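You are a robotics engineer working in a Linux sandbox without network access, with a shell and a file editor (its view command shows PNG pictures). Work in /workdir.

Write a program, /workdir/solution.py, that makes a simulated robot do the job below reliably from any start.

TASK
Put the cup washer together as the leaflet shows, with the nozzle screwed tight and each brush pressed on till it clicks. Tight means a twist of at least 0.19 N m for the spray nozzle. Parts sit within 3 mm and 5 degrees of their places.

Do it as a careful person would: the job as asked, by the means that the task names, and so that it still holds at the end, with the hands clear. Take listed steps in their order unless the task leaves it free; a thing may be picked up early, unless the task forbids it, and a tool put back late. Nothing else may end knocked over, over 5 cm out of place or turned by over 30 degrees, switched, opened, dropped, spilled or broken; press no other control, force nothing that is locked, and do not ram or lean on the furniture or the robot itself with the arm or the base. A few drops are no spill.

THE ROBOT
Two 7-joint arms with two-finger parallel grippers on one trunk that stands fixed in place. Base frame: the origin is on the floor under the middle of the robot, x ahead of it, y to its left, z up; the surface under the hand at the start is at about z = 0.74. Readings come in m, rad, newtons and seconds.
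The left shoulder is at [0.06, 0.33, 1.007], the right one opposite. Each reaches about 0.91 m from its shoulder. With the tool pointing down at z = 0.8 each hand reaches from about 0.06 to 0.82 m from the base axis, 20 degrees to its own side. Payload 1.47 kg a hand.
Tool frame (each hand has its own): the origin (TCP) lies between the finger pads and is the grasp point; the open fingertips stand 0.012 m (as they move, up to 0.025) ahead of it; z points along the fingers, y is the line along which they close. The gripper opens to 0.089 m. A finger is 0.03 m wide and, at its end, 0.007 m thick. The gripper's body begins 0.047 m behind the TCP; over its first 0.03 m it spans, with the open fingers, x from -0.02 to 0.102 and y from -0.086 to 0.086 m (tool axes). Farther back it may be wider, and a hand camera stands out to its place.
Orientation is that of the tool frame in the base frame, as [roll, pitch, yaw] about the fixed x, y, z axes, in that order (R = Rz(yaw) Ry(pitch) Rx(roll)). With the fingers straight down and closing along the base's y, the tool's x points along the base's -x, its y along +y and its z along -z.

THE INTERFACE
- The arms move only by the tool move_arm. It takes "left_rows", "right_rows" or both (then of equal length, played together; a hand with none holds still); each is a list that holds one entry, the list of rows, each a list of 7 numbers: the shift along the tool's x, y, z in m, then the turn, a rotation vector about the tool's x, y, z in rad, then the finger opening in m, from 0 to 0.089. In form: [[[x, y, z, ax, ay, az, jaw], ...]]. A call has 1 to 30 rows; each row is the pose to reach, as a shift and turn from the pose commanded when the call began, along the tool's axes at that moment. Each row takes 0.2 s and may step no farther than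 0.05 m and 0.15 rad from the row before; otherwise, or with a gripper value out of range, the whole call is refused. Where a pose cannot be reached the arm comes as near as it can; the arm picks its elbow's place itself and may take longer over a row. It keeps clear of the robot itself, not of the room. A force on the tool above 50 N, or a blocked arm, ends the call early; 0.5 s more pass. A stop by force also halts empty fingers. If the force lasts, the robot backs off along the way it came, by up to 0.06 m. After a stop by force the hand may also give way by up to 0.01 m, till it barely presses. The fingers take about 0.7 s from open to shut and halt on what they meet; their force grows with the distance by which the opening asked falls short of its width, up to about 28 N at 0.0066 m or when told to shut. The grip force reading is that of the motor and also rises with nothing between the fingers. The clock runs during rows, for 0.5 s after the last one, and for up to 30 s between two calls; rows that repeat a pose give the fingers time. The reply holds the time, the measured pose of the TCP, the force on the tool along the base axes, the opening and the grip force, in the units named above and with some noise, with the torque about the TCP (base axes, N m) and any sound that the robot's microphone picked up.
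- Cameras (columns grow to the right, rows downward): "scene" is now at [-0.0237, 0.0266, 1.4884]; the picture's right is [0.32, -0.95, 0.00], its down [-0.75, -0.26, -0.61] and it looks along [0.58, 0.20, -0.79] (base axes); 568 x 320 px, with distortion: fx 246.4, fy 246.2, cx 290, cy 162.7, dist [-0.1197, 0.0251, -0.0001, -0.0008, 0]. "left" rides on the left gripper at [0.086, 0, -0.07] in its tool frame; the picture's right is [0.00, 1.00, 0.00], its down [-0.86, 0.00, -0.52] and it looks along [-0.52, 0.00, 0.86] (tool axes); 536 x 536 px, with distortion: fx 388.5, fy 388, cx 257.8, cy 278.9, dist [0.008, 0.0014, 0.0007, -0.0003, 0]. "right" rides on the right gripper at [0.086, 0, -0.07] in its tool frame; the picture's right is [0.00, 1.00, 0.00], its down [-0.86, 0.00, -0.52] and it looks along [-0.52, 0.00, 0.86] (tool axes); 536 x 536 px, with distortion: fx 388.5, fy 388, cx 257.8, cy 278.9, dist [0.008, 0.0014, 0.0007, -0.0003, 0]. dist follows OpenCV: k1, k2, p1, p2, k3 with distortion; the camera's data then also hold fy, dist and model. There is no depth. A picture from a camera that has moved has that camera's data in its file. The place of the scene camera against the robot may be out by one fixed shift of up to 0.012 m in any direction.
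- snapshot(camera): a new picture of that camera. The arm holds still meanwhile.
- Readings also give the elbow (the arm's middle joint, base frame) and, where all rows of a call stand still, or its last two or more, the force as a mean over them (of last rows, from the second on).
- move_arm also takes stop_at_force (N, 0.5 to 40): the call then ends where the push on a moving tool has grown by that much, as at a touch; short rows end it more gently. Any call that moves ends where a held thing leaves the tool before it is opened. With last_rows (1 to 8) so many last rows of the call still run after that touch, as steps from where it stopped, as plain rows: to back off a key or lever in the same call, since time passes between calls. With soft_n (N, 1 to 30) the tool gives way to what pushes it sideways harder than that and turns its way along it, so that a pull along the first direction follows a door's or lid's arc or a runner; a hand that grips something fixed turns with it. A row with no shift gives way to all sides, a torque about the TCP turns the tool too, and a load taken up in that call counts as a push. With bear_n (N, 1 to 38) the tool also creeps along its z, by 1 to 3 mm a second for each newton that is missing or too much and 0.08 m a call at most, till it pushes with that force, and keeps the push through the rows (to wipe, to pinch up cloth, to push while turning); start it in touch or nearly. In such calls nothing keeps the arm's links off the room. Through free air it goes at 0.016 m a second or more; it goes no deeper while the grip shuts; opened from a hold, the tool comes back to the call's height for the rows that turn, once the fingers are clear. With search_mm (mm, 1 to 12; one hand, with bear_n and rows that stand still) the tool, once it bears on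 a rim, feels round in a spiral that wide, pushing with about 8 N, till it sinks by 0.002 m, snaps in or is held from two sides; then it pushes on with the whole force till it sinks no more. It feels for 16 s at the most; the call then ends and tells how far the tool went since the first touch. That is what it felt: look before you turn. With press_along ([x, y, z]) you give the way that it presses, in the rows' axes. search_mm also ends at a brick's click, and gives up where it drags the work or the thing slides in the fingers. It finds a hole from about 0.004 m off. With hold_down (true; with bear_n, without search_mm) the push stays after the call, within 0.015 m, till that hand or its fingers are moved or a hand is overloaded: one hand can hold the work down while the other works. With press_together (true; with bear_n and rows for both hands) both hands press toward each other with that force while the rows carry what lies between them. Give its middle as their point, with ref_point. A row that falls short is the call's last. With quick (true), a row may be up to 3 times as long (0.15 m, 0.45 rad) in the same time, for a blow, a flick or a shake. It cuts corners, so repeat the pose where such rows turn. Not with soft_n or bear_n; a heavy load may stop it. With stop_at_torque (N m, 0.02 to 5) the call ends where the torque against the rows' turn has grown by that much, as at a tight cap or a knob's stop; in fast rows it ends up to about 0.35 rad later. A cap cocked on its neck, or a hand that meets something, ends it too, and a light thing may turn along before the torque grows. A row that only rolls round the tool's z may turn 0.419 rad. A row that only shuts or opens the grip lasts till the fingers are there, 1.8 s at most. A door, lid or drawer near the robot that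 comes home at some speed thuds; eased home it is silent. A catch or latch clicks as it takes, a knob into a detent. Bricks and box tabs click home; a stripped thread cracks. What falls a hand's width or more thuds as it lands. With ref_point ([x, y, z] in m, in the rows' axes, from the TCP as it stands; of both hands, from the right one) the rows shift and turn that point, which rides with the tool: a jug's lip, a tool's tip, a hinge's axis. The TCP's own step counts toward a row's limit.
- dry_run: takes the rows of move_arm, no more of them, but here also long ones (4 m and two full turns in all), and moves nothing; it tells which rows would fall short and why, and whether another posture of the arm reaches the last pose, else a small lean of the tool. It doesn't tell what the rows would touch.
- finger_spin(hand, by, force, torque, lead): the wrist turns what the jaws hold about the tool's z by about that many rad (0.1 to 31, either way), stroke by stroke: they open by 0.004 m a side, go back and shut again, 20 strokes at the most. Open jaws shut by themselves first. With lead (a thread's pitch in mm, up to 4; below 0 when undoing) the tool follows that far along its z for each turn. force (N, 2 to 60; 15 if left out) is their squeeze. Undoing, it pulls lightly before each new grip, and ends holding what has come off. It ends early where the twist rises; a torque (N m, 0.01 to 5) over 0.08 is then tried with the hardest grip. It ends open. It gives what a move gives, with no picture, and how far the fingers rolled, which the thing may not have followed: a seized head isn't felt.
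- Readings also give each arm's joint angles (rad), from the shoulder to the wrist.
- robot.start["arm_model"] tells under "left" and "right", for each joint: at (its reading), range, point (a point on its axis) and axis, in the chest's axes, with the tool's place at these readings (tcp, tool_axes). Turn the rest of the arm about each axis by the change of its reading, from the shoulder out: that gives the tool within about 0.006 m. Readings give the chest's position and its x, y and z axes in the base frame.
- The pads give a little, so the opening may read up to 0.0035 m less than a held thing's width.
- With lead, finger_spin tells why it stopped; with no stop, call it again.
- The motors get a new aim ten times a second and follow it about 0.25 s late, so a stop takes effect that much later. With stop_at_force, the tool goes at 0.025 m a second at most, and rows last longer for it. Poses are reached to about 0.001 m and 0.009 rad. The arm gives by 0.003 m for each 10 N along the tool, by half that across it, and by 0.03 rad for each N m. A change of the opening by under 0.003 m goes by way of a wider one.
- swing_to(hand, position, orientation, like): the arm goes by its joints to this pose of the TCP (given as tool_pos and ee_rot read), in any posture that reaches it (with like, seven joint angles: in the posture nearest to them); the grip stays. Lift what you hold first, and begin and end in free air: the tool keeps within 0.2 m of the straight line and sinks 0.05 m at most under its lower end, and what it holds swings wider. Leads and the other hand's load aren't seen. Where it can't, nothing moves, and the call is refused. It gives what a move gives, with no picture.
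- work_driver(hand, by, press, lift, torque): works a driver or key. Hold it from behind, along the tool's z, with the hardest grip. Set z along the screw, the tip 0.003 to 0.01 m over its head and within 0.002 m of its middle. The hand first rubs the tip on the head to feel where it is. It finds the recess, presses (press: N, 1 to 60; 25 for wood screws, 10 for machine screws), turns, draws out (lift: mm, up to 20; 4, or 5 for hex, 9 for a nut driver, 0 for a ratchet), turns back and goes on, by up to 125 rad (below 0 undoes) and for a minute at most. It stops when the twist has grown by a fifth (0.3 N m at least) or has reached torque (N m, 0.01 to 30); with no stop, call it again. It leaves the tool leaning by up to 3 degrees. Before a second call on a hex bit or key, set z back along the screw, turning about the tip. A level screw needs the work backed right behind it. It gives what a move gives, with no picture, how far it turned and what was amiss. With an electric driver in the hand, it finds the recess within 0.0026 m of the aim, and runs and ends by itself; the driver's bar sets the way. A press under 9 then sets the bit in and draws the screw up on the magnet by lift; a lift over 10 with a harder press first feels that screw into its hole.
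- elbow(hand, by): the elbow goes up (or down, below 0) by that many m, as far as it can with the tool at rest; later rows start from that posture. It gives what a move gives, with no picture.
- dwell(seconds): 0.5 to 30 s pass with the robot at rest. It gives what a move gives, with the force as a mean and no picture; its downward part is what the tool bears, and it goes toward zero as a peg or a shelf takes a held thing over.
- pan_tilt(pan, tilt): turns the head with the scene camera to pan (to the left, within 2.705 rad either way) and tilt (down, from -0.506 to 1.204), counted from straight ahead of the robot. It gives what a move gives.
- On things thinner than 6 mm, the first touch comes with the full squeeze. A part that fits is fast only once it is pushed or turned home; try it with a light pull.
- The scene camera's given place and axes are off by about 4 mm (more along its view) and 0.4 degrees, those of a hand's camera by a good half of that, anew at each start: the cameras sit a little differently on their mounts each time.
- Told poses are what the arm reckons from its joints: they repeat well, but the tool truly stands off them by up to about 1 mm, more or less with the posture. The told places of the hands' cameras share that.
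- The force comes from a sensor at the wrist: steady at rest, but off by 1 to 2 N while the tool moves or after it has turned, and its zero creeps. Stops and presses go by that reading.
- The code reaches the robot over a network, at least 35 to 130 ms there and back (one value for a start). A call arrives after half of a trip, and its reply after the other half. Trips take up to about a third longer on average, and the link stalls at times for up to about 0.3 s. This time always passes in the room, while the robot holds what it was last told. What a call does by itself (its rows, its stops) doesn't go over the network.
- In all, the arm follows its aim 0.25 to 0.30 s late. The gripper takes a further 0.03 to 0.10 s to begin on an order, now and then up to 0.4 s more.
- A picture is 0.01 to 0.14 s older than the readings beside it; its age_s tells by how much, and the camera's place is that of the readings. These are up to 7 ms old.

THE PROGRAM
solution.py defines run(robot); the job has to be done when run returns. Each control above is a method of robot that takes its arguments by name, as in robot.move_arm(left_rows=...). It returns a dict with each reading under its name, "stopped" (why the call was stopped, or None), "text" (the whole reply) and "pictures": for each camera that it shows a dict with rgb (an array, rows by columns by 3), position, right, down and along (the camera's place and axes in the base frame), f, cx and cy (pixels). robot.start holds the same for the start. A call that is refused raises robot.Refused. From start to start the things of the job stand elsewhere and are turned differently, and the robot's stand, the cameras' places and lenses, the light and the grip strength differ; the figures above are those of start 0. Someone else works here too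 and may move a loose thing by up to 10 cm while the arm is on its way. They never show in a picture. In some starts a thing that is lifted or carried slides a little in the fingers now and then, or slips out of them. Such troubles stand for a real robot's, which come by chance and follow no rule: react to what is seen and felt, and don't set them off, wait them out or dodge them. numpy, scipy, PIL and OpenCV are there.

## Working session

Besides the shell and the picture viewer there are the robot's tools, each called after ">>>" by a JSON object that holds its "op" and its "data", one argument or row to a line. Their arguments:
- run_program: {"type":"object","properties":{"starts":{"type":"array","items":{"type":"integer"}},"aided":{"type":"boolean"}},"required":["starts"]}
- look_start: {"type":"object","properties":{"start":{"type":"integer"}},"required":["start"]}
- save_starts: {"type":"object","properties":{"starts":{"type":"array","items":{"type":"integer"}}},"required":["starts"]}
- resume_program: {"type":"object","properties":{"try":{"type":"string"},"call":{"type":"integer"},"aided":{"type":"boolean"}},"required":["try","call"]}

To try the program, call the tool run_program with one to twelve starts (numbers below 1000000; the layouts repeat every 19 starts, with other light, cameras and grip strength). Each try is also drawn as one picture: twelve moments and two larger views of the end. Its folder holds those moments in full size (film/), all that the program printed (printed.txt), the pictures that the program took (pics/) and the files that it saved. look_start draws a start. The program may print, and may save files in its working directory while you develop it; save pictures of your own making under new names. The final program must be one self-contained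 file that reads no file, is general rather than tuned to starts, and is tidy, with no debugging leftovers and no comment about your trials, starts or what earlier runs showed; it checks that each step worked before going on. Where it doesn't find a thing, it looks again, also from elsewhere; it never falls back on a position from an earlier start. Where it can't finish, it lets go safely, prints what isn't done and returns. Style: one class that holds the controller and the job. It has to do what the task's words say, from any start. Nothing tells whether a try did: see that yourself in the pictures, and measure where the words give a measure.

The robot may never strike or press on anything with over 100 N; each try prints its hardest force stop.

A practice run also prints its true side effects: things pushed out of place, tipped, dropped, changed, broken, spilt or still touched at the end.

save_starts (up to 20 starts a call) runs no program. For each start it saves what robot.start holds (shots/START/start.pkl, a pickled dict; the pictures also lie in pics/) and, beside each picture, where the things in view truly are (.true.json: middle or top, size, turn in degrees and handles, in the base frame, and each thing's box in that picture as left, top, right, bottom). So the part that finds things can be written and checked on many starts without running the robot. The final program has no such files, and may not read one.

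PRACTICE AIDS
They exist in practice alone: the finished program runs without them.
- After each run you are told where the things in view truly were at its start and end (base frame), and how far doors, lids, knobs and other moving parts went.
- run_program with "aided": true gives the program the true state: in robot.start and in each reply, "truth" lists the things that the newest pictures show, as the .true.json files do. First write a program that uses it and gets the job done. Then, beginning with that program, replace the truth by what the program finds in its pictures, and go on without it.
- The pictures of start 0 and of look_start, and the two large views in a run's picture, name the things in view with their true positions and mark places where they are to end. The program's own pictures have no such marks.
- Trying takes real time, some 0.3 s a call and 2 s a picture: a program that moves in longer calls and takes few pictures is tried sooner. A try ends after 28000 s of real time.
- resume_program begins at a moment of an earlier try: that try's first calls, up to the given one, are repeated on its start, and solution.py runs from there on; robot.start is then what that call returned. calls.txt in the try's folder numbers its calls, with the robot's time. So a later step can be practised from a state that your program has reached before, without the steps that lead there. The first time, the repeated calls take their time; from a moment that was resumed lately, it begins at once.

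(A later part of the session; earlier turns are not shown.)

```bash
cd /workdir && cat build.py && cat src/head.py && cat src/motion.py
```

```text
import sys
r=lambda n:open(f'/workdir/src/{n}.py').read()
body=r('head')+'\n\nclass CupWasher:\n    """The arm\'s controller, the vision and the job."""\n\n'+r('motion')+r('vision')+r('find')+r('job')
open('/workdir/tmp/lib.py','w').write(body)
open('/workdir/solution.py','w').write(body+(r('dev') if 'dev' in sys.argv else '\n\ndef run(robot):\n    CupWasher(robot).run()\n'))
for i,l in enumerate(body.split('\n')):
    if len(l)>120: print('long',i+1,len(l),l.strip()[:60])
print(len(body.split('\n')),'lines')
"""Puts the cup washer together as its leaflet shows: strainer, star, nozzle, tall brush, two short brushes.

The left arm does the work and finds everything with its hand camera. Lengths are in m, angles in rad.
"""

from itertools import product
from types import SimpleNamespace

import cv2
import numpy as np
from scipy.ndimage import distance_transform_edt, gaussian_filter1d, map_coordinates
from scipy.spatial.transform import Rotation

UP = np.array([0.0, 0.0, 1.0])
TABLE = 0.74

SHOULDER = {"left": np.array([0.06, 0.33, 1.007]), "right": np.array([0.06, -0.33, 1.007])}
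REACH = 0.632
ROLL_LIMIT = np.radians(150)
CAMERA = np.array([0.086, 0.0, -0.07])
SIGHT = np.array([-0.517, 0.0, 0.856])
FINGER_ENDS = np.array([[-0.015, 0.0, 0.0252], [0.015, 0.0, 0.0252]])
OPEN = 0.089
MARGIN = 0.025
SLIDE = 0.03
TILTS = np.radians([-31, 66])

# The washer's base has its origin on the table under the post, and its x along the row of pegs.
DECK = 0.016
POST_TOP = 0.063
PEG_TOP = 0.035
BASE_PEGS = (0.146, 0.088, 0.204)
REST_PEGS = (0.088, 0.0, -0.088)
NOZZLE_TIGHT = 0.052
SPRAY_HOLE = 0.023
TWIST = 0.26


class NoRoom(RuntimeError):
    """The hand cannot get to a place."""


def turn(vector):
    return Rotation.from_rotvec(vector).as_matrix()


def wrap(angle):
    return (angle + np.pi) % (2 * np.pi) - np.pi


def ramp(value, low, high):
    return np.clip((value - low) / (high - low), 0.0, 1.0)


def pose(position, axes=None, yaw=0.0):
    return SimpleNamespace(p=np.array(position, float), R=turn(yaw * UP) if axes is None else axes)


def placed(frame, points):
    return frame.p + np.asarray(points) @ frame.R.T


def joined(frame, inner):
    return pose(placed(frame, inner.p), frame.R @ inner.R)


def inverse(frame):
    return pose(-frame.p @ frame.R, frame.R.T)


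def raised(frame, height):
    return pose(frame.p + height * UP, frame.R)


def apart(one, other):
    return np.linalg.norm((one.p - other.p)[:2])


def yaw_of(frame):
    return np.arctan2(frame.R[1, 0], frame.R[0, 0])


def tilt_of(frame):
    return np.arccos(min(1.0, abs(frame.R[2, 2])))


def middle(frame, shape):
    return placed(frame, [0, 0, shape.height / 2])


def attitude(heading, tilt=0.0):
    """Axes of a tool that points down, with its camera toward heading and its fingers tilted that way."""
    return Rotation.from_euler("ZY", [heading, -tilt]).as_matrix() @ np.diag([1.0, -1.0, -1.0])


def bearing(position, hand="left"):
    return np.arctan2(*(position - SHOULDER[hand])[1::-1])


def unpacked(tool, near):
    """A tool pose as position, heading (in the turn nearest to near) and lean (a level rotation vector)."""
    lean = np.cross(-UP, tool.R[:, 2]) / np.sinc(tilt_of(tool) / np.pi)
    return np.r_[tool.p, near + wrap(yaw_of(pose(tool.p, turn(-lean) @ tool.R)) - near), lean]


def packed(values):
    return pose(values[:3], turn(values[4:]) @ attitude(values[3]))


def stretch(tool):
    """How far the left arm has to stretch from shoulder to wrist for this pose."""
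    arm = tool.p - 0.2467 * tool.R[:, 2] - SHOULDER["left"]
    along = arm @ tool.R[:, 2]
    return np.hypot(along, np.linalg.norm(arm - along * tool.R[:, 2]) - 0.0767)


def fingertip(opening):
    """How far the fingertips stand ahead of the TCP."""
    return np.interp(opening, [0.024, 0.035, 0.05, 0.07, 0.089], [0.0252, 0.0244, 0.0228, 0.0185, 0.012])


def outside(first, second):
    """Signed distance from a corner, given those from its two faces."""
    return np.hypot(np.maximum(first, 0), np.maximum(second, 0)) + np.minimum(np.maximum(first, second), 0)


def square(half):
    """A fine level grid of points around the origin."""
    steps = np.arange(-half, half + 1e-5, 0.0002)
    return np.stack(np.meshgrid(steps, steps, [0.0], indexing="ij"), -1)[:, :, 0]


def block(xs, ys, zs):
    return np.array([[x, y, z] for x in xs for y in ys for z in zs], float)


def lathe(*rings):
    """Corner points of a round convex body, from (radius, height) pairs."""
    angles = np.linspace(0, 2 * np.pi, 32, endpoint=False)
    return np.array([[r * np.cos(a), r * np.sin(a), z] for r, z in rings for a in angles])


# A shape is a set of convex solids in its own frame, whose origin lies under its axis.
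# Seeking: its footprint at the height "level" is matched to the feature "colour" and has to score "enough".
# Fitting: the outline of "solids" above "sill" is matched to the feature "look"; "hides" only cover things.
# Handling: the point "ahead" of the TCP goes to the height "grasp" on its axis, with the fingers open by "jaw";
# they then measure "width". Turns by "pitch" leave it as it was. It has its full radius up to the height "brim".
# Carried, it needs the room of a rounded disc, "bulk": height on its axis, flat radius, round radius.
PLATE = SimpleNamespace(
    name="base", colour="pale", level=DECK, cell=0.004, turns=np.arange(0, 180, 3), enough=0.6,
    look="bright", sill=0.0134,
    solids=[np.vstack([block([-0.0593 + inset, 0.2357 - inset], [inset - 0.0576, 0.0576 - inset], [z])
                       for inset, z in ((0, 0), (0, 0.0135), (0.0007, 0.0153), (0.0025, DECK))])],
    hides=[lathe((0.053, DECK), (0.053, 0.033)), block([0.074, 0.102], [0.055, 0.085], [0.008]),
           block([0.074, 0.102], [-0.055, -0.085], [0.008])])
REST = SimpleNamespace(
    name="brush rest", colour="wood", level=DECK, cell=0.002, turns=np.arange(-90, 90, 3), enough=0.35,
    look="grain", sill=0.0, solids=[block([-0.125, 0.125], [-0.03, 0.03], [DECK])], hides=[])
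STRAINER = SimpleNamespace(
    name="strainer", colour="dots", level=0.003, cell=0.001, turns=[0], enough=0.3,
    look="dots", sill=0.0, solids=[lathe((r, 0.003)) for r in (0.0185, 0.0265, 0.0345, 0.0405)],
    hides=[lathe((0.0125, 0.0), (0.0125, 0.016))], slack=[0.004, 0.004, 0.002, 0.03, 0.03, 0],
    radius=0.0455, brim=0.004, height=0.016, bulk=(0, 0.0455, 0),
    grasp=0.0045, ahead=0.025, jaw=0.042, width=0.0245, pitch=np.radians(10))
STAR_ARM = np.r_[block([0.011], [-0.0048, 0.0048], [0.0, 0.0102]), block([0.0429], [-0.0034, 0.0034], [0.0, 0.0065])]
STAR = SimpleNamespace(
    name="star", colour="red", level=0.007, cell=0.002, turns=np.arange(0, 60, 5), enough=0.4,
    look="red", sill=0.0, hides=[], slack=[0.004, 0.004, 0.002, 0.03, 0.03, 0.1],
    solids=[lathe((0.0122, 0.0), (0.0122, 0.016))] + [STAR_ARM @ turn(k * np.pi / 3 * UP) for k in range(6)],
    radius=0.043, brim=0.009, height=0.016, bulk=(0, 0.043, 0),
    grasp=0.0102, ahead=0.025, jaw=0.036, width=0.0245, pitch=np.radians(60))
NOZZLE = SimpleNamespace(
    name="nozzle", colour="brass", level=0.013, cell=0.001, turns=[0], enough=0.3,
    look="brass", sill=0.0, solids=[lathe((0.0124, 0.0), (0.0124, 0.0115), (0.006, 0.022))], hides=[],
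    slack=[0.004, 0.004, 0, 0, 0, 0],
    radius=0.0125, brim=0.022, height=0.022, bulk=(0.011, 0, 0.015),
    grasp=0.0025, ahead=0.025, jaw=0.042, width=0.0245, pitch=np.radians(10))
BORE = SimpleNamespace(look="dark", sill=0.0, solids=[lathe((0.0053, 0.0))], hides=[])
TALL_BRUSH, SHORT_BRUSH = BRUSHES = [SimpleNamespace(
    name=name, radius=0.0245, brim=height, height=height, bulk=(-SLIDE, 0.0245, 0),
    grasp=height - 0.03, ahead=0.0, jaw=0.074, width=0.0485, pitch=np.radians(10))
    for name, height in (("tall brush", 0.16), ("short brush", 0.125))]
    def __init__(self, robot):
        self.robot, self.state = robot, robot.start
        self.jaw = {"left": OPEN, "right": OPEN}
        self.clicked = False
        self.mount, self.cast = np.zeros(6), 0.0
        self.plate = self.rest = self.load = None
        self.room, self.decoys = [], []
        self.parts = [SimpleNamespace(shape=shape, frame=None, seat=None, hold=None, source=None, done=False, tries=0)
                      for shape in (STRAINER, STAR, NOZZLE, TALL_BRUSH, SHORT_BRUSH, SHORT_BRUSH)]

    # ------------------------------------------------------------------ moving

    def call(self, control, **arguments):
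        """Use a control of the robot; note clicks, and raise if the held part is gone."""
        self.state = getattr(self.robot, control)(**arguments)
        self.clicked |= any("snap" in line or "click" in line
                            for line in self.state["text"].splitlines() if line.startswith("heard"))
        if self.load and self.width() < 0.6 * self.load.shape.width:
            part, self.load = self.load, None
            fallen = joined(self.tool(), part.hold)
            part.frame = pose([*fallen.p[:2], TABLE + self.support(fallen.p)])
            raise RuntimeError(f"the {part.shape.name} slipped out of the fingers")
        return self.state

    def tool(self, hand="left"):
        axes = Rotation.from_euler("xyz", self.state[f"{hand}_ee_rot"]).as_matrix()
        return pose(self.state[f"{hand}_tool_pos"], axes)

    def width(self):
        return self.state["left_gripper_width"]

    def posture(self, hand="left"):
        """The tool's pose unpacked, with its heading counted as far round as the last joint has turned."""
        tool, roll = self.tool(hand), self.state[f"{hand}_joint angles"][6]
        return unpacked(tool, bearing(tool.p, hand) + (roll if hand == "left" else -roll))

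    def follow(self, way, step, hand="left", **options):
        """Run along a line of unpacked poses; tell whether the tool got to its end."""
        legs = np.diff(way, axis=0)
        effort = np.maximum(np.linalg.norm(legs[:, :3], axis=1) / step, np.linalg.norm(legs[:, 3:], axis=1) / 0.13)
        effort = np.r_[0, np.cumsum(effort + 1e-6)]
        stations = np.r_[np.linspace(0, effort[-1], int(np.ceil(effort[-1])) + 1)[1:], effort[-1]]
        goals = [packed(values) for values in np.stack([np.interp(stations, effort, c) for c in way.T], 1)]
        calls = np.ceil(len(goals) / (30 if np.linalg.norm(way[-1, 3:] - way[0, 3:]) < 2.6 else 20))
        for batch in np.array_split(goals, calls):
            back = inverse(self.tool(hand))
            rows = [[*row.p, *Rotation.from_matrix(row.R).as_rotvec(), self.jaw[hand]]
                    for row in (joined(back, goal) for goal in batch)]
            reply = self.call("move_arm", **{f"{hand}_rows": [np.array(rows).tolist()]}, **options)
            if reply["stopped"] and "left the tool" not in reply["stopped"]:
                return False
            if np.linalg.norm(self.tool(hand).p - batch[-1].p) > 0.015:
                return False
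        return True

    def move(self, goal, step=0.02, **options):
        """Go straight to a pose nearby."""
        start = self.posture()
        return self.follow(np.array([start, unpacked(goal, start[3])]), step, **options)

    def rise(self, height, step=0.02):
        goal = raised(self.tool(), height)
        if not any(self.move(goal, step) for _ in range(3)):
            raise RuntimeError("the hand could not rise")

    def stay(self, rows=1, **options):
        return self.call("move_arm", left_rows=[[[0, 0, 0, 0, 0, 0, self.jaw["left"]]] * rows], **options)

    def set_jaw(self, opening):
        if opening != self.jaw["left"]:
            self.jaw["left"] = opening
            self.stay()

    def upright_elbow(self, play=0.15):
        """Put the elbow over the line from shoulder to wrist, where it keeps off the wall."""
        joints = np.array(self.state["left_joint angles"])
        if abs(joints[2]) > play:
            like = joints * [1, 1, 0, 1, 0, 1, 1] + [joints[2], 0, 0, 0, 0, 0, 0]
            try:
                self.call("swing_to", hand="left", position=list(self.state["left_tool_pos"]),
                          orientation=list(self.state["left_ee_rot"]), like=like.tolist())
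            except self.robot.Refused:
                self.call("elbow", hand="left", by=0.02)

    # ------------------------------------------------------------------ keeping clear of things

    def obstacles(self, skip=None):
        """Rounded blocks on the table: x, y, yaw, half length, half width, corner radius, top, and backward lean."""
        def box(frame, x, length, width, corner, top):
            return [*placed(frame, [x, 0, 0])[:2], yaw_of(frame), length, width, corner, frame.p[2] + top, 0]

        rows = [[0, 0, 0, 2, 2, 0, TABLE - MARGIN, 0]] + self.room
        if self.plate:
            rows += [box(self.plate, 0.088, 0.1475, 0.0576, 0, DECK), box(self.plate, 0.088, 0.014, 0.085, 0, 0.009),
                     box(self.plate, 0, 0, 0, 0.005, POST_TOP), box(self.plate, 0.146, 0.058, 0, 0.006, PEG_TOP)]
            rows += [box(pose(self.plate.p, yaw=k * np.pi / 6), 0.05, 0.003, 0.013, 0, 0.033) for k in range(12)]
        if self.rest:
            rows += [box(self.rest, 0, 0.125, 0.03, 0, DECK), box(self.rest, 0, 0.088, 0, 0.006, PEG_TOP)]
        for part in self.parts:
            if part.frame and part is not skip and part is not self.load:
                shape = part.shape
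                foot = pose(middle(part.frame, shape) - shape.height / 2 * UP)
                rows += [box(foot, 0, 0, 0, shape.radius, shape.brim), box(foot, 0, 0, 0, 0.0125, shape.height)]
        return np.array(rows)

    def body(self, opening):
        """The hand and its load as rounded level discs: centre in the tool's frame, flat radius, round radius."""
        half, tip = opening / 2, fingertip(opening)
        side = np.array(
            [(x, half + 0.0036, tip - z, 0, 0.004) for x in (-0.0115, -0.004, 0.004, 0.0115) for z in (0.004, 0.011)]
            + [(x, half + 0.006, tip - 0.022, 0, 0.0075) for x in (-0.008, 0.008)]
            + [(x, half + 0.01, -0.01, 0, 0.012) for x in (-0.006, 0.006)]
            + [(0, half + 0.024, -0.04, 0, 0.018), (0, half + 0.022, -0.065, 0, 0.02), (0, 0.028, -0.11, 0, 0.04),
               (0.087, 0.008, -0.062, 0, 0.016), (0.055, 0.008, -0.062, 0, 0.016), (0.08, 0.005, -0.09, 0, 0.022),
               (0, 0, -0.15, 0, 0.045), (0, 0, -0.2, 0, 0.05), (0, 0, -0.26, 0, 0.055)])
        bulk = self.load and self.load.shape.bulk
        load = [[*placed(self.load.hold, bulk[0] * UP), *bulk[1:]]] if bulk else []
        return np.vstack([side, side * [1, -1, 1, 1, 1]] + load)

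    @staticmethod
    def gaps(tool, body, obstacles, lifts=(0.0,)):
        """The free distance to each obstacle, for the tool raised by each of the lifts."""
        x, y, yaw, length, width, corner, top, lean = obstacles.T
        centres = placed(tool, body[:, :3]) + np.asarray(lifts)[:, None, None] * UP
        ahead, left = centres[..., :1] - x - lean * (centres[..., 2:] - TABLE), centres[..., 1:2] - y
        along, across = ahead * np.cos(yaw) + left * np.sin(yaw), left * np.cos(yaw) - ahead * np.sin(yaw)
        aside = outside(np.abs(along) - length, np.abs(across) - width) - corner - body[:, 3:4]
        return (outside(aside, centres[..., 2:] - top) - body[:, 4:]).min(1)

    def clearance(self):
        return self.gaps(self.tool(), self.body(self.width()), self.obstacles()).min()

    def choose(self, goals, opening, headroom=0.0, prefer=None, skip=None, room=0.004):
        """Of these tool poses, one in reach that leaves the hand room, takes little effort and has a preferred heading.

        The pose itself may graze things; raised by headroom, it has to keep the distance room from them.
        """
        body, obstacles = self.body(opening), self.obstacles(skip)
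        prefer = self.posture()[3] if prefer is None else prefer

        def cost(goal):
            heading = unpacked(goal, bearing(goal.p))[3]
            farthest = max(stretch(goal), stretch(raised(goal, headroom)))
            gaps, above = self.gaps(goal, body, obstacles, (0, headroom))
            if abs(heading - bearing(goal.p)) > ROLL_LIMIT or farthest > REACH or min(gaps) < 0 or min(above) < room:
                return np.inf
            crowding = 4000 * max(0.022 - min(gaps), 0) ** 2 + 300 * max(0.003 - min(gaps), 0)
            crowding += 1000 * np.sum(np.maximum(0.022 - gaps, 0) ** 2)
            return crowding + getattr(goal, "effort", 2 * tilt_of(goal)) + 0.1 * abs(heading - prefer)

        costs = [cost(goal) for goal in goals]
        if min(costs, default=np.inf) == np.inf:
            raise NoRoom("the hand has no room or reach for the place")
        return goals[int(np.argmin(costs))]

    def route(self, goal, turning, detour):
        """The way to goal, lifted just enough to clear everything, and its cost.

        It bends away from the wall by detour, and the hand turns between the two given shares of it.
        """
        first, last = self.posture(), unpacked(goal, bearing(goal.p))
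        shares = np.linspace(0, 1, 41)
        way = first + (last - first) * np.stack([shares] * 3 + [ramp(shares, *turning)] * 4, 1)
        way[:, 1] -= detour * ramp(np.abs(shares - 0.5), 0.5, 0.2)
        body, obstacles, lifts = self.body(self.width()), self.obstacles(), np.arange(0, 0.36, 0.012)
        ends = [(end, self.gaps(end, body, obstacles)[0]) for end in (self.tool(), goal)]
        needed = np.zeros(len(way))
        for i in range(1, len(way) - 1):
            tool = packed(way[i])
            margin = np.minimum(MARGIN, np.min([gaps + 0.3 * apart(tool, end) for end, gaps in ends], 0)) - 0.002
            clear = (self.gaps(tool, body, obstacles, lifts) >= margin).all(1)
            needed[i] = lifts[np.argmax(clear)] if clear.any() else 1.0
        along = np.r_[0, np.cumsum(np.linalg.norm(np.diff(way[:, [0, 1, 3]], axis=0) * [1, 1, 0.05], axis=1))]
        way[1:-1, 2] += (needed - np.maximum(np.abs(along[1:-1, None] - along) - 0.015, 0)).max(1)
        overreach = max(0, max(stretch(packed(values)) for values in way) - REACH - 0.005)
        return way, way[:, 2].max() + 10 * overreach + 0.02 * (turning != (0, 1))

    def travel(self, goal):
        """Go to a pose in free air by a clear way."""
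        for detour in (0, 0.06, 0.12):
            routes = [self.route(goal, turning, detour) for turning in ((0, 1), (0, 0.3), (0.3, 0.7), (0.7, 1))]
            way, cost = min(routes, key=lambda route: route[1])
            if cost < 1.45:
                break
        else:
            raise NoRoom("there is no clear way for the hand")
        if not self.follow(way, 0.025):
            raise RuntimeError(f"the arm fell short on its way ({self.state['stopped'] or 'out of reach'})")
        if self.room and not self.load and self.clearance() > 0.018:
            self.upright_elbow(0.35)

    def look_at(self, point, distance, heading):
        """Take a picture of a point from about this far, with the camera on the side of heading if there is room."""
        outward, goals = np.cross(attitude(bearing(point))[:, 0], UP), []
        for swing, farther in product(np.radians(np.arange(-180, 180, 20)), (0, 0.05, 0.11)):
            for lean, tilt in np.radians([(0, 0), (10, 0), (20, 0), (30, 0), (0, -20)]):
                axes = turn(lean * outward) @ attitude(heading + swing, tilt)
                goals.append(pose(point - axes @ (CAMERA + (distance + farther) * SIGHT), axes))
                goals[-1].effort = 2 * (lean - tilt) + 0.4 * abs(swing) + 8 * farther
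        self.travel(self.choose(goals, self.width(), prefer=heading, room=0.015))
        return self.snapshot()
```

```bash
cd /workdir && cat src/job.py && cat src/dev.py
```

```text
    # ------------------------------------------------------------------ surveying the table

    def clear_hands(self):
        """Park the right hand out of the way, and bring the left one up with its camera facing outward."""
        start = self.posture("right")
        above, parked = start.copy(), start.copy()
        above[2] = max(start[2], TABLE + 0.31)
        parked[:3] = SHOULDER["right"] + [0.3, -0.09, 0.09]
        parked[3] = np.clip(start[3], -2.1, 2.1)
        self.follow(np.array([start, above, parked]), 0.04, "right")
        start = self.posture()
        above = np.r_[start[0], min(start[1] - 0.04, SHOULDER["left"][1]), TABLE + 0.36, start[3:]]
        ready = unpacked(pose(SHOULDER["left"] + [0.42, -0.05, 0.11], attitude(0, 0.35)), 0)
        if not self.follow(np.array([start, above, ready]), 0.04):
            raise RuntimeError("the left arm could not get over the table")
        self.upright_elbow()

    def overview(self, x, y):
        """Take a picture from high over this spot of the table."""
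        goal = pose([x - 0.09, y, TABLE + 0.38], attitude(0, 0.35))
        while stretch(goal) > REACH:
            goal.p += 0.05 * (SHOULDER["left"] - goal.p) * [1, 1, 0]
        self.travel(goal)
        return self.snapshot()

    def find_base(self):
        """Find the washer's base, and at which of its ends the basin lies."""
        x, y = self.tool().p[:2] + [0.09, 0]
        for ahead, left in ((0, 0), (0, -0.2), (0.1, -0.05), (-0.1, -0.05), (0, -0.45)):
            view = self.overview(x + ahead, y + left)
            self.balance(view)
            found = self.seek([view], PLATE, view.place, 0.4)
            if found.score > PLATE.enough:
                ends = [found, pose(placed(found, [0.1764, 0, 0]), yaw=yaw_of(found) + np.pi)]
                rim = lathe(*[(r, 0.03) for r in np.arange(0.042, 0.056, 0.002)])
                self.plate = max(ends, key=lambda end: self.share(view, "dots", placed(end, rim)))
                return view
        raise RuntimeError("the washer's base was not found")

    def map_room(self, views):
        """Model the wall along the table's left edge, and the leaflet or whatever else leans back behind the base."""
        post = self.plate.p
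        grid, table, _ = self.top_view(views, "table", post, 0.5, 0.0, 0.005)
        pale = self.top_view(views, "pale", post, 0.5, 0.0, 0.005)[1]
        x, y = grid[:, 0, 0], grid[0, :, 1]
        beyond = (table[np.abs(x - post[0] + 0.05) < 0.12].mean(0) < 0.3) & (y > post[1] + 0.07)
        edge = y[beyond].min(initial=y[-1])
        self.room = [[post[0], edge + 1.02, 0, 2, 1, 0, 3, 0]]
        local = placed(inverse(self.plate), grid)
        base = (np.abs(local[..., 1]) < 0.09) & (np.abs(local[..., 0] - 0.088) < 0.022)
        paper = np.uint8((table < 0.3) & (pale > 0.5) & ~base & (grid[..., 0] > post[0] + 0.06))
        paper = cv2.morphologyEx(paper, cv2.MORPH_OPEN, np.ones((3, 3))) > 0
        for band in np.arange(y[0], edge, 0.03):
            rows = paper[:, np.abs(y - band) < 0.018].any(1)
            if rows.any():
                self.room.append([x[rows].min() + 0.2, band, 0, 0.203, 0.018, 0, TABLE + 0.27, 0.5])

    def survey(self):
        """Map the table and make a first note of where every part lies."""
        views = [self.find_base()]
        views += [self.overview(self.plate.p[0], self.plate.p[1] - right) for right in (0.03, 0.32)]
        self.plate = self.fit(views[:2], PLATE, self.plate, [0.01, 0.01, 0, 0, 0, 0.05])
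        self.map_room(views)
        self.spot_rest(views)
        if self.rest:
            self.count_brushes(views[-1])
        for part in self.parts[:3]:
            self.spot(part, views)
        self.calibrate(views[1:])

    def calibrate(self, views):
        """Look at the base from all sides, to learn both its exact pose and how the camera sits on the hand."""
        stands = [(0.146, 0.23, -90), (0, 0.15, -100), (0, 0.15, -10), (0, 0.15, 80), (0, 0.15, 150), (0.146, 0.23, 90)]
        for x, height, heading in stands:
            goal = pose(placed(self.plate, [x, 0, height]), attitude(np.radians(heading)))
            while stretch(goal) > REACH:
                goal.p[0] -= 0.01
            self.travel(goal)
            self.upright_elbow()
            views = views + [self.snapshot()]
        self.plate = self.fit(views, PLATE, self.plate, [0.01, 0.01, 0, 0, 0, 0.03],
                              reaches=(14, 10, 7, 4, 3, 3), calibrate=True)
        if self.plate.quality < 0.6:
            raise RuntimeError("the washer's base could not be measured")
        seats = [[0, 0, 0.020], [0, 0, 0.036], [0, 0, 0.058]] + [[x, 0, DECK] for x in BASE_PEGS]
        for part, seat in zip(self.parts, seats):
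            part.seat = joined(self.plate, pose(seat))

    # ------------------------------------------------------------------ finding the small parts

    def support(self, point):
        """The height over the table of what a loose part would lie on at this point."""
        x, y, _ = placed(inverse(self.plate), point)
        if np.hypot(x, y) < 0.045:
            return 0.023 if self.parts[0].done else 0.02
        return DECK if -0.059 < x < 0.236 and abs(y) < 0.058 else 0.0

    def spot(self, part, views):
        """Note the best match for a small part in these wide pictures."""
        matches = []
        for view in views:
            shun = list(self.decoys)
            for _ in range(3):
                found = self.seek([view], part.shape, view.place + 0.4 * view.axes[2], 0.35, shun=shun)
                if found.score < part.shape.enough:
                    break
                if part.shape is not NOZZLE or self.metallic(view, found):
                    matches.append(found)
                    break
                shun.append(found.p)
        part.frame = max(matches, key=lambda match: match.score, default=None)

    def metallic(self, view, frame):
        """Tell brass from yellow plastic: seen from above, its flank is darker than what it stands on."""
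        flank, ground = (self.project(view, placed(frame, lathe(*[(r, z) for r in radii])))
                         for radii, z in (((0.005, 0.007, 0.009, 0.011), 0.012), ((0.025, 0.03), 0.0)))
        flank = flank[self.sample(self.look(view, "brass"), flank) > 0.9]
        own, around = (self.sample(self.look(view, "light"), pixels) for pixels in (flank, ground))
        return len(own) > 0 and np.percentile(own, 30) < 0.97 * np.percentile(around, 60)

    def wide_views(self):
        """Fresh pictures of the whole table, then from other sides of what may have been hidden."""
        x, y = self.plate.p[:2]
        self.set_jaw(OPEN)
        yield [self.overview(x, y - right) for right in (0.03, 0.32)]
        for heading in np.radians([-90, 90]):
            for ahead, right in ((-0.14, -0.03), (0.02, 0.0), (0.0, 0.3), (-0.16, 0.25), (-0.08, 0.5)):
                yield [self.look_at(np.array([x + ahead, y - right, TABLE]), 0.38, heading)]

    def search(self, part):
        for views in self.wide_views():
            self.spot(part, views)
            if part.frame:
                return
        self.decoys = []
        raise RuntimeError(f"the {part.shape.name} was not found")

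    def disregard(self, part):
        self.decoys.append(part.frame.p)
        part.frame = None

    def inspect(self, part):
        """Measure a small part from close by; tell how far that is from where it was thought to be."""
        view, shape, before = self.snapshot(), part.shape, part.frame
        if apart(before, part.seat) < 0.05:
            part.frame = self.seated(view, part)
            if part.frame:
                return 0.0
        found = self.seek([view], shape, before.p, 0.14, before.p[2] - TABLE, self.decoys)
        found = self.seek([view], shape, found.p, 0.08, self.support(found.p), self.decoys)
        part.frame = None
        if found.score < shape.enough:
            return np.inf
        fitted = self.measure(view, shape, found, shape.slack)
        if fitted.quality < 0.6 and shape is not NOZZLE:
            slack = np.array(shape.slack) * [2, 2, 5, 7, 7, 1]
            starts = [self.seek([view], shape, found.p, 0.1, lift) for lift in (0.0, 0.01, 0.02, 0.035, 0.05)]
            fitted = max((self.measure(view, shape, start, slack) for start in starts), key=lambda f: f.quality)
        if fitted.quality > 0.45:
            part.frame = fitted
        elif apart(found, before) > 0.015:
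            part.frame = found
        else:
            self.decoys.append(found.p)
            return np.inf
        return apart(part.frame, before)

    def seated(self, view, part):
        """The part's pose if the picture shows it down on the post, else None."""
        shape, seat = part.shape, part.seat
        found = self.seek([view], shape, seat.p, 0.08, seat.p[2] - TABLE)
        if found.score < shape.enough or apart(found, seat) > 0.006:
            return None
        found = self.measure(view, shape, found, np.array(shape.slack) * [1, 1, 0.3, 1, 1, 1])
        if found.quality < 0.45 or np.linalg.norm(found.p - seat.p) > 0.0028 or tilt_of(found) > 0.07:
            return None
        part.done = shape is not STAR or abs(wrap(6 * (yaw_of(found) - yaw_of(seat)))) / 6 < 0.055
        return found

    def approach_part(self, part):
        """Bring the open fingers just over a small part, following it until two looks agree; give the grip."""
        for _ in range(10):
            if not part.frame:
                self.search(part)
            self.set_jaw(part.shape.jaw)
            try:
                self.travel(raised(self.choose(self.grips(part), part.shape.jaw, 0.08, skip=part), 0.08))
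            except NoRoom:
                self.disregard(part)
                continue
            shift = self.inspect(part)
            if part.done:
                return None
            if shift < 0.004:
                self.move(raised(self.nearest_grip(part), 0.028))
                if self.inspect(part) < 0.002:
                    return self.nearest_grip(part)
                self.rise(0.05)
        raise RuntimeError(f"the {part.shape.name} could not be pinned down")

    def size_up(self, part):
        """Find a nozzle that may have fallen, and measure from four sides how it lies."""
        self.set_jaw(OPEN)
        for _ in range(8):
            if not part.frame:
                self.search(part)
            try:
                near = middle(part.frame, NOZZLE)
                found = self.seek([self.look_at(near, 0.28, self.posture()[3])], NOZZLE, near, 0.2,
                                  self.support(near), self.decoys)
                if found.score > NOZZLE.enough:
                    part.frame = found
                near = middle(part.frame, NOZZLE)
                headings = bearing(near) + np.radians([135, 45, -45, -135]) * np.sign(self.posture()[3] + 1e-6)
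                views = [self.look_at(near, 0.17, heading) for heading in headings]
            except NoRoom:
                self.disregard(part)
                continue
            part.frame = self.any_way_up(views, near)
            if part.frame:
                sunk = placed(part.frame, NOZZLE.solids[0])[:, 2].min() - TABLE - self.support(near)
                part.frame.p[2] -= sunk * (sunk < 0.007)
                return
            if found.score > NOZZLE.enough:
                self.decoys.append(found.p)
        raise RuntimeError("the nozzle could not be made out")

    # ------------------------------------------------------------------ finding the brushes

    def spot_rest(self, views):
        found = self.seek(views, REST, views[-1].place + 0.4 * views[-1].axes[2], 0.4)
        self.rest = found if found.score > REST.enough else None

    def count_brushes(self, view):
        """Note which brush stands on which peg of the rest: around a bare peg there is bright wood."""
        waiting = [part for part in self.parts[3:] if not part.done]
        for part in waiting:
            part.frame = None
        top = placed(self.rest, block(np.linspace(-0.115, 0.115, 24), [-0.022, 0, 0.022], [DECK]))
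        bright = np.percentile(self.sample(self.look(view, "light"), self.project(view, top)), 80)
        for x in REST_PEGS:
            foot = joined(self.rest, pose([x, 0, DECK]))
            ring = placed(foot, lathe((0.01, 0), (0.014, 0)))
            if self.share(view, "wood", ring) < 0.85 or self.share(view, "light", ring) < 0.4 * bright:
                blue = self.share(view, "blue", placed(foot, lathe((0.008, 0.06), (0.008, 0.1)))) > 0.15
                free = [part for part in waiting if not part.frame and (blue or part.shape is SHORT_BRUSH)]
                if free:
                    free[0].frame = foot

    def fit_rest(self, views, reaches):
        brushes = [placed(part.frame, lathe((0.028, 0), (0.028, part.shape.height)))
                   for part in self.parts[3:] if part.frame]
        return self.fit(views, REST, self.rest, [0.008, 0.008, 0, 0, 0, 0.04], brushes, reaches)

    def measure_rest(self, side):
        """Look at the rest from one of its long sides, where both its ends show; give the picture if it fits."""
        if not self.rest:
            for views in self.wide_views():
                self.spot_rest(views)
                if self.rest:
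                    break
            else:
                raise RuntimeError("the brush rest was not found")
        before = self.rest
        view = self.look_at(before.p, 0.4, yaw_of(before) + side * np.pi / 2)
        self.spot_rest([view])
        if not self.rest:
            return None
        for reaches in ((20, 12, 7), (7, 4, 3, 3)):
            self.count_brushes(view)
            self.rest = self.fit_rest([view], reaches)
        self.count_brushes(view)
        return view if self.rest.quality > 0.55 and apart(self.rest, before) < 0.04 else None

    def approach_brush(self, part):
        """Bring the open fingers just over a brush on the rest, as two looks agree on it; give the grip."""
        self.set_jaw(part.shape.jaw)
        for side in (1, 1, -1, 1, -1, 1):
            beside = self.measure_rest(side)
            if beside and part.frame:
                self.travel(raised(self.choose(self.grips(part), part.shape.jaw, 0.06, 0.0, part), 0.06))
                above = self.snapshot()
                again = self.fit_rest([above], (12, 7, 4, 3))
                if again.quality > 0.45 and apart(again, self.rest) < 0.003:
                    self.rest = self.fit_rest([beside, above], (4, 3, 3))
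                    self.count_brushes(beside)
                    if part.frame:
                        return self.nearest_grip(part)
        raise RuntimeError(f"no {part.shape.name} was found on the rest")

    # ------------------------------------------------------------------ handling parts

    @staticmethod
    def grip(part, heading, tilt):
        """The tool's pose for a grip across the part's axis, with the fingers' lower corners kept off the table."""
< truncated lines 297-369 >
...d, self.load.shape
        expected = joined(self.tool(), part.hold)
        if shape in BRUSHES:
            return expected
        view = self.snapshot()
        found = self.measure(view, shape, expected, shape.slack)
        if found.quality < 0.6:
            slides = [pose(expected.p + slide * view.tool.R[:, 0], expected.R) for slide in (-0.008, 0, 0.008)]
            slack = np.array(shape.slack) * [1, 1, 2, 4, 4, 2]
            found = max((self.measure(view, shape, start, slack) for start in slides), key=lambda f: f.quality)
        if found.quality < 0.4:
            raise RuntimeError(f"the {shape.name} could not be made out between the fingers")
        part.hold = joined(inverse(view.tool), found)
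        return found

    def line_up(self, part, entry):
        """Carry the held part to just over the height entry, upright and right over its seat; give the tool's pose."""
        shape, seat = part.shape, part.seat

        def setting(steps):
            return joined(pose(seat.p, yaw=yaw_of(seat) + steps * shape.pitch), inverse(part.hold))

        height = entry + 0.012 + SLIDE * (shape in BRUSHES) - seat.p[2]
        prefer = np.pi / 2 if shape is NOZZLE else None
        self.held()
        settings = [setting(steps) for steps in range(round(2 * np.pi / shape.pitch))]
        self.load = None
        try:
            goal = self.choose(settings, shape.width + 0.02, height + 0.02, prefer, part)
        finally:
            self.load = part
        self.travel(raised(goal, height + 0.006))
        for _ in range(4):
            self.move(raised(goal, height))
            frame = self.held()
            goal = setting(round((yaw_of(frame) - yaw_of(seat)) / shape.pitch))
            if apart(frame, seat) < 0.0015 and np.trace(goal.R.T @ self.tool().R) > 3 - 0.03 ** 2:
                return goal
        raise RuntimeError(f"the {shape.name} would not line up")

    def insert(self, part, entry):
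        """Lower the held part onto its post or peg; where it lands on top, try again close by.

        A brush may have slid in the fingers, so only its click tells that it is on.
        """
        goal, brush = self.line_up(part, entry), part.shape in BRUSHES
        depth = entry - part.seat.p[2]
        above = depth + 0.005 + SLIDE * brush
        offsets = [np.zeros(3)] + [radius * attitude(angle)[:, 0] for radius, count in ((0.002, 6), (0.004, 10))
                                   for angle in np.arange(count) * 2 * np.pi / count]
        self.clicked = False
        for offset in offsets:
            self.move(pose(goal.p + offset + above * UP, goal.R))
            before, left = np.inf, above
            while left > 0.002 and left < before - 0.0003 and not (brush and self.clicked):
                self.move(raised(self.tool(), -left - 0.002), 0.003 if brush else 0.002, stop_at_force=4 + 2 * brush)
                before, left = left, self.tool().p[2] - goal.p[2]
            if self.press(left < depth - 0.008) if brush else left < max(0.5 * depth, depth - 0.008):
                return
            self.rise(above - left if brush else 0.005)
        raise RuntimeError(f"the {part.shape.name} would not go on")

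    def press(self, entered):
        """Press the held brush down, harder if it is surely on its peg; tell whether it clicked."""
        for force in (12, 18, 25) if entered else (13,):
            self.stay(6, bear_n=force, press_along=(-UP @ self.tool().R).tolist())
            if self.clicked:
                break
        return self.clicked

    def release(self):
        """Open the fingers and take them up and away from what they held."""
        part, self.load = self.load, None
        if part:
            part.frame = joined(self.tool(), part.hold)
        self.set_jaw(part.shape.width + 0.02 if part else max(self.jaw["left"], min(OPEN, self.width() + 0.02)))
        self.rise(0.08)

    def let_go(self):
        """After a setback, put what is held back where it came from, and get the hand free."""
        try:
            if self.load:
                source, above = self.load.source, 0.035 + SLIDE * (self.load.shape in BRUSHES)
                self.rise(above)
                self.travel(raised(source, above))
                self.move(raised(source, -0.002), 0.002, stop_at_force=4)
        except (RuntimeError, self.robot.Refused):
            if self.load:
                self.move(raised(self.tool(), -0.2), 0.004, stop_at_force=4)
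        finally:
            if self.load or self.jaw["left"] == 0 or self.clearance() < 0.012:
                self.release()

    # ------------------------------------------------------------------ the job

    def put_on_post(self, part):
        grip = self.approach_part(part)
        if part.done:
            return
        self.take(part, grip)
        self.insert(part, TABLE + POST_TOP)
        self.release()
        self.upright_elbow()
        self.inspect(part)
        if not part.done:
            raise RuntimeError(f"the {part.shape.name} is not seated on the post")

    def stand_up(self, part):
        """Get the nozzle upright again, on the post or in the open; each grip turns it a part of the way."""
        star = self.parts[1]
        for _ in range(8):
            self.size_up(part)
            upright, off_post = part.frame.R[2, 2] > 0.99, apart(part.frame, self.plate)
            part.done = upright and off_post < 0.003
            if part.done or (upright and off_post > 0.075 and part.frame.p[2] < TABLE + DECK + 0.001):
                return
            self.set_jaw(0.036)
            try:
                grip = self.choose(self.pinches(part), 0.036, 0.05, skip=part)
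            except NoRoom:
                if off_post > 0.06 or apart(star.frame, self.plate) > 0.06:
                    raise
                grip = self.choose(self.grips(star), STAR.jaw, 0.05, skip=star)
                self.travel(raised(grip, 0.05))
                self.take(star, grip)
                self.lay_down(star, -0.14, -0.11)
                continue
            self.travel(raised(grip, 0.05))
            self.take(part, grip, 0.007)
            self.lay_down(part, -0.15, 0.0)
        raise RuntimeError("the nozzle would not stand upright")

    def screw_on(self, part):
        """Set the nozzle on the post and turn it down, stroke by stroke, with the camera clear of the leaflet."""
        part.tries += 1
        if part.tries > 1:
            self.stand_up(part)
            if not part.done:
                self.parts[1].done = False
                self.put_on_post(self.parts[1])
        if not part.done:
            self.put_on_post(part)
        start = pose(self.plate.p + 0.082 * UP, attitude(bearing(self.plate.p) + ROLL_LIMIT))
        self.set_jaw(0.038)
        self.travel(raised(start, 0.05))
        self.upright_elbow()
        for _ in range(24):
            self.move(start, 0.01)
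            self.move(start)
            reply = self.call("finger_spin", hand="left", by=2.0, force=15, torque=TWIST, lead=1.5)
            if reply["stopped"] or "stopped" in reply["text"]:
                break
        tight = "rose to the torque" in reply["text"]
        self.stay()
        self.rise(0.06)
        down = self.measure(self.snapshot(), NOZZLE, raised(self.plate, NOZZLE_TIGHT), NOZZLE.slack)
        if not (tight and down.quality > 0.45 and apart(down, self.plate) < 0.002):
            raise RuntimeError("the nozzle is not screwed down tight")

    def press_on(self, part):
        self.take(part, self.approach_brush(part))
        self.insert(part, TABLE + PEG_TOP)
        part.done = True
        self.release()
        part.frame = part.seat

    def persist(self, step, *arguments):
        """Do a step; after a setback get the hand free and begin it again, a few times."""
        for tries_left in reversed(range(10)):
            try:
                return step(*arguments)
            except (RuntimeError, self.robot.Refused) as setback:
                print(f"Setback: {setback}.")
                self.let_go()
                if not tries_left:
                    raise

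    def run(self):
        strainer, star, nozzle, tall, inner, outer = self.parts
        steps = [("find the washer's base", self.survey),
                 ("put the strainer on", self.put_on_post, strainer),
                 ("put the star on", self.put_on_post, star),
                 ("screw the nozzle tight", self.screw_on, nozzle),
                 ("press the tall brush on", self.press_on, tall),
                 ("press the inner short brush on", self.press_on, inner),
                 ("press the outer short brush on", self.press_on, outer)]
        try:
            self.clear_hands()
            while steps:
                self.persist(*steps[0][1:])
                steps.pop(0)
            print("The cup washer is put together.")
        except (RuntimeError, self.robot.Refused) as setback:
            print(f"Gave up: {setback}. Not done: {'; '.join(step[0] for step in steps)}.")
        try:
            if self.plate:
                self.overview(self.plate.p[0], self.plate.p[1] - 0.1)
        except (RuntimeError, self.robot.Refused) as setback:
            print(f"The hand stays where it is: {setback}.")


class Dev(CupWasher):
    def __init__(s, robot):
        super().__init__(robot); s.k=0; s.out=open('log.txt','w'); s.truth=robot.start.get('truth',[]); s.elb=9; s.tag='survey'; s.notes=[]
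    def log(s,*a): print('%6.1f'%s.state['time_s'],*a,file=s.out,flush=True)
    def call(s,control,**k):
        try: return super().call(control,**k)
        finally:
            ex=[l[:170] for l in s.state['text'].split('\n') if not l.startswith(('time_s','left_','right_','chest','head','stops so far','hardest')) and 'joints allow' not in l and 'changed by as much' not in l]
            if s.room: s.elb=min(s.elb,s.room[0][1]-1-s.state['left_elbow'][1])
            if ex: s.log('  !',control,ex,np.round(s.tool().p,4),'w',s.width(),'tq',s.state['left_torque'][2])
            for l in ex:
                if 'leant' in l or 'blocked' in l or 'out of reach' in l: s.notes.append('%.0f %s'%(s.state['time_s'],l[:70]))
    def snapshot(s):
        import json,sys
        o=s.robot.snapshot(camera='left'); p=o['pictures']['left']; s.truth=o.get('truth',[]); s.k+=1
        tag=s.tag+'_'+sys._getframe(1).f_code.co_name
        cv2.imwrite(f'd{s.k:03d}_{tag}.png',p['rgb'][:,:,::-1])
        d={k:(np.asarray(v).tolist()) for k,v in p.items() if k!='rgb'}
        d.update(truth=s.truth,tool=s.state['left_tool_pos'],rot=s.state['left_ee_rot'],width=s.width(),mount=s.mount.tolist(),cast=s.cast,plate=s.plate and [*s.plate.p,yaw_of(s.plate)],hold=s.load and [s.load.hold.p.tolist(),s.load.hold.R.tolist()])
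        json.dump(d,open(f'd{s.k:03d}_{tag}.json','w'))
        s.log('  pic',s.k,tag,np.round(s.tool().p,3),'hd %.0f tilt %.0f'%(np.degrees(s.posture()[3]),np.degrees(tilt_of(s.tool()))),'J3 %.2f'%s.state['left_joint angles'][2])
        return s.view_of(p,s.tool(),s.width())
    def cmp(s,what,part,f):
        if f is None: return s.log(what,part.shape.name,None)
        c=placed(f,[0,0,part.shape.height/2]); T=[t for t in s.truth if t['name'].endswith(part.shape.name)]
        t=min(T,key=lambda t:np.linalg.norm(t['centre']-c)) if T else None
        s.log(what,part.shape.name,np.round(f.p,4),'yaw %.1f tilt %.1f q %.2f s %.2f'%(np.degrees(yaw_of(f)),np.degrees(tilt_of(f)),getattr(f,'quality',-1),getattr(f,'score',-1)),t and ('err',np.round((c-t['centre'])*1000,1),t['yaw'],t['tilt']))
    def inspect(s,part):
        r=super().inspect(part); s.cmp('inspect %.4f done=%s'%(r,part.done),part,part.frame); return r
    def spot(s,part,views):
        super().spot(part,views); s.cmp('spot',part,part.frame)
    def held(s):
        if s.load.shape in BRUSHES and 'DEVPIC': s.snapshot()
        f=super().held(); s.cmp('held',s.load,f); return f
    def size_up(s,part):
        super().size_up(part); a=part.frame.R[:,2]; s.cmp('SIZED T%.0f H%.0f'%(np.degrees(np.arccos(a[2])),np.degrees(np.arctan2(a[1],a[0]))),part,part.frame); s.notes.append('T%.0f'%np.degrees(np.arccos(a[2])))
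    def release(s):
        if s.load:
            f=joined(s.tool(),s.load.hold); s.log('   release',s.load.shape.name,np.round(middle(f,s.load.shape)-s.plate.p,4),'T%.0f'%np.degrees(np.arccos(f.R[2,2])),'tool hd %.0f tilt %.0f'%(np.degrees(s.posture()[3]),np.degrees(np.arcsin(s.tool().R[2,0]))),'F',s.state['left_force'],'J',s.state['left_joint angles'])
        super().release()
    def take(s,part,grip,*a):
        s.cmp('take',part,part.frame); s.log('   grip hd %.0f tilt %.0f gap %.3f effort %.1f'%(np.degrees(yaw_of(grip)),np.degrees(np.arcsin(grip.R[2,0])),s.gaps(grip,s.body(s.jaw['left']),s.obstacles(part)).min(),getattr(grip,'effort',0)))
        super().take(part,grip,*a); s.log('   took',np.round(part.source.p-grip.p,4),'w',s.width(),'g',s.state['left_grip_force'])
    def insert(s,part,entry):
        t=s.state['time_s']; super().insert(part,entry); f=joined(s.tool(),part.hold); s.log('inserted',part.shape.name,np.round((f.p-part.seat.p)*1000,1),'tool',np.round((f.p-part.seat.p)*[1,1,0]@s.tool().R*1000,1)[:2],'F',s.state['left_force'])
    def rise(s,h,step=0.02):
        if h==0.005: s.notes.append('peck '+s.tag); s.log('   peck',np.round((joined(s.tool(),s.load.hold).p-s.load.seat.p)*1000,1))
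        super().rise(h,step)
    def fit_rest(s,views,reaches):
        f=super().fit_rest(views,reaches); s.log('   rest',len(views),np.round(f.p[:2],4),'%.1f q%.2f'%(np.degrees(yaw_of(f)),f.quality),[p.frame is not None for p in s.parts[3:]]); return f
    def calibrate(s,views):
        super().calibrate(views); s.log('plate',np.round(s.plate.p,4),'%.2f q%.2f'%(np.degrees(yaw_of(s.plate)),s.plate.quality),'mount',np.round(s.mount*1000,1),'wall %.3f'%(s.room[0][1]-1-s.plate.p[1]),'leaflet','%.3f'%min([r[0]-r[3]-s.plate.p[0] for r in s.room[1:]],default=9))
    def measure(s,view,shape,frame,slack):
        f=super().measure(view,shape,frame,slack); s.log('     meas',np.round((f.p-frame.p)*1000,1),'q%.2f'%f.quality); return f
    def move(s,goal,step=0.02,**k):
        r=super().move(goal,step,**k)
        if k and s.load and s.load.seat: s.log('   push',np.round((joined(s.tool(),s.load.hold).p-s.load.seat.p)*1000,1),s.state['left_force'])
        return r
    def follow(s,way,step,hand='left',**k):
        if len(way)>10: s.log('   travel',np.round(way[-1,:3],3),'top %.3f'%way[:,2].max(),'hd %.0f'%np.degrees(way[-1,3]))
        return super().follow(way,step,hand,**k)
    def persist(s,step,*a):
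        if a: s.tag=a[0].shape.name.split()[0]
        s.log('STEP',step.__name__,s.tag); return super().persist(step,*a)
    def let_go(s):
        import sys
        s.log('SETBACK',sys.exc_info()[1]); super().let_go()


def run(robot):
    d=Dev(robot); d.run(); print('elbow %.3f t %.0f pics %d'%(d.elb,d.state['time_s'],d.k),d.notes[:14])
```

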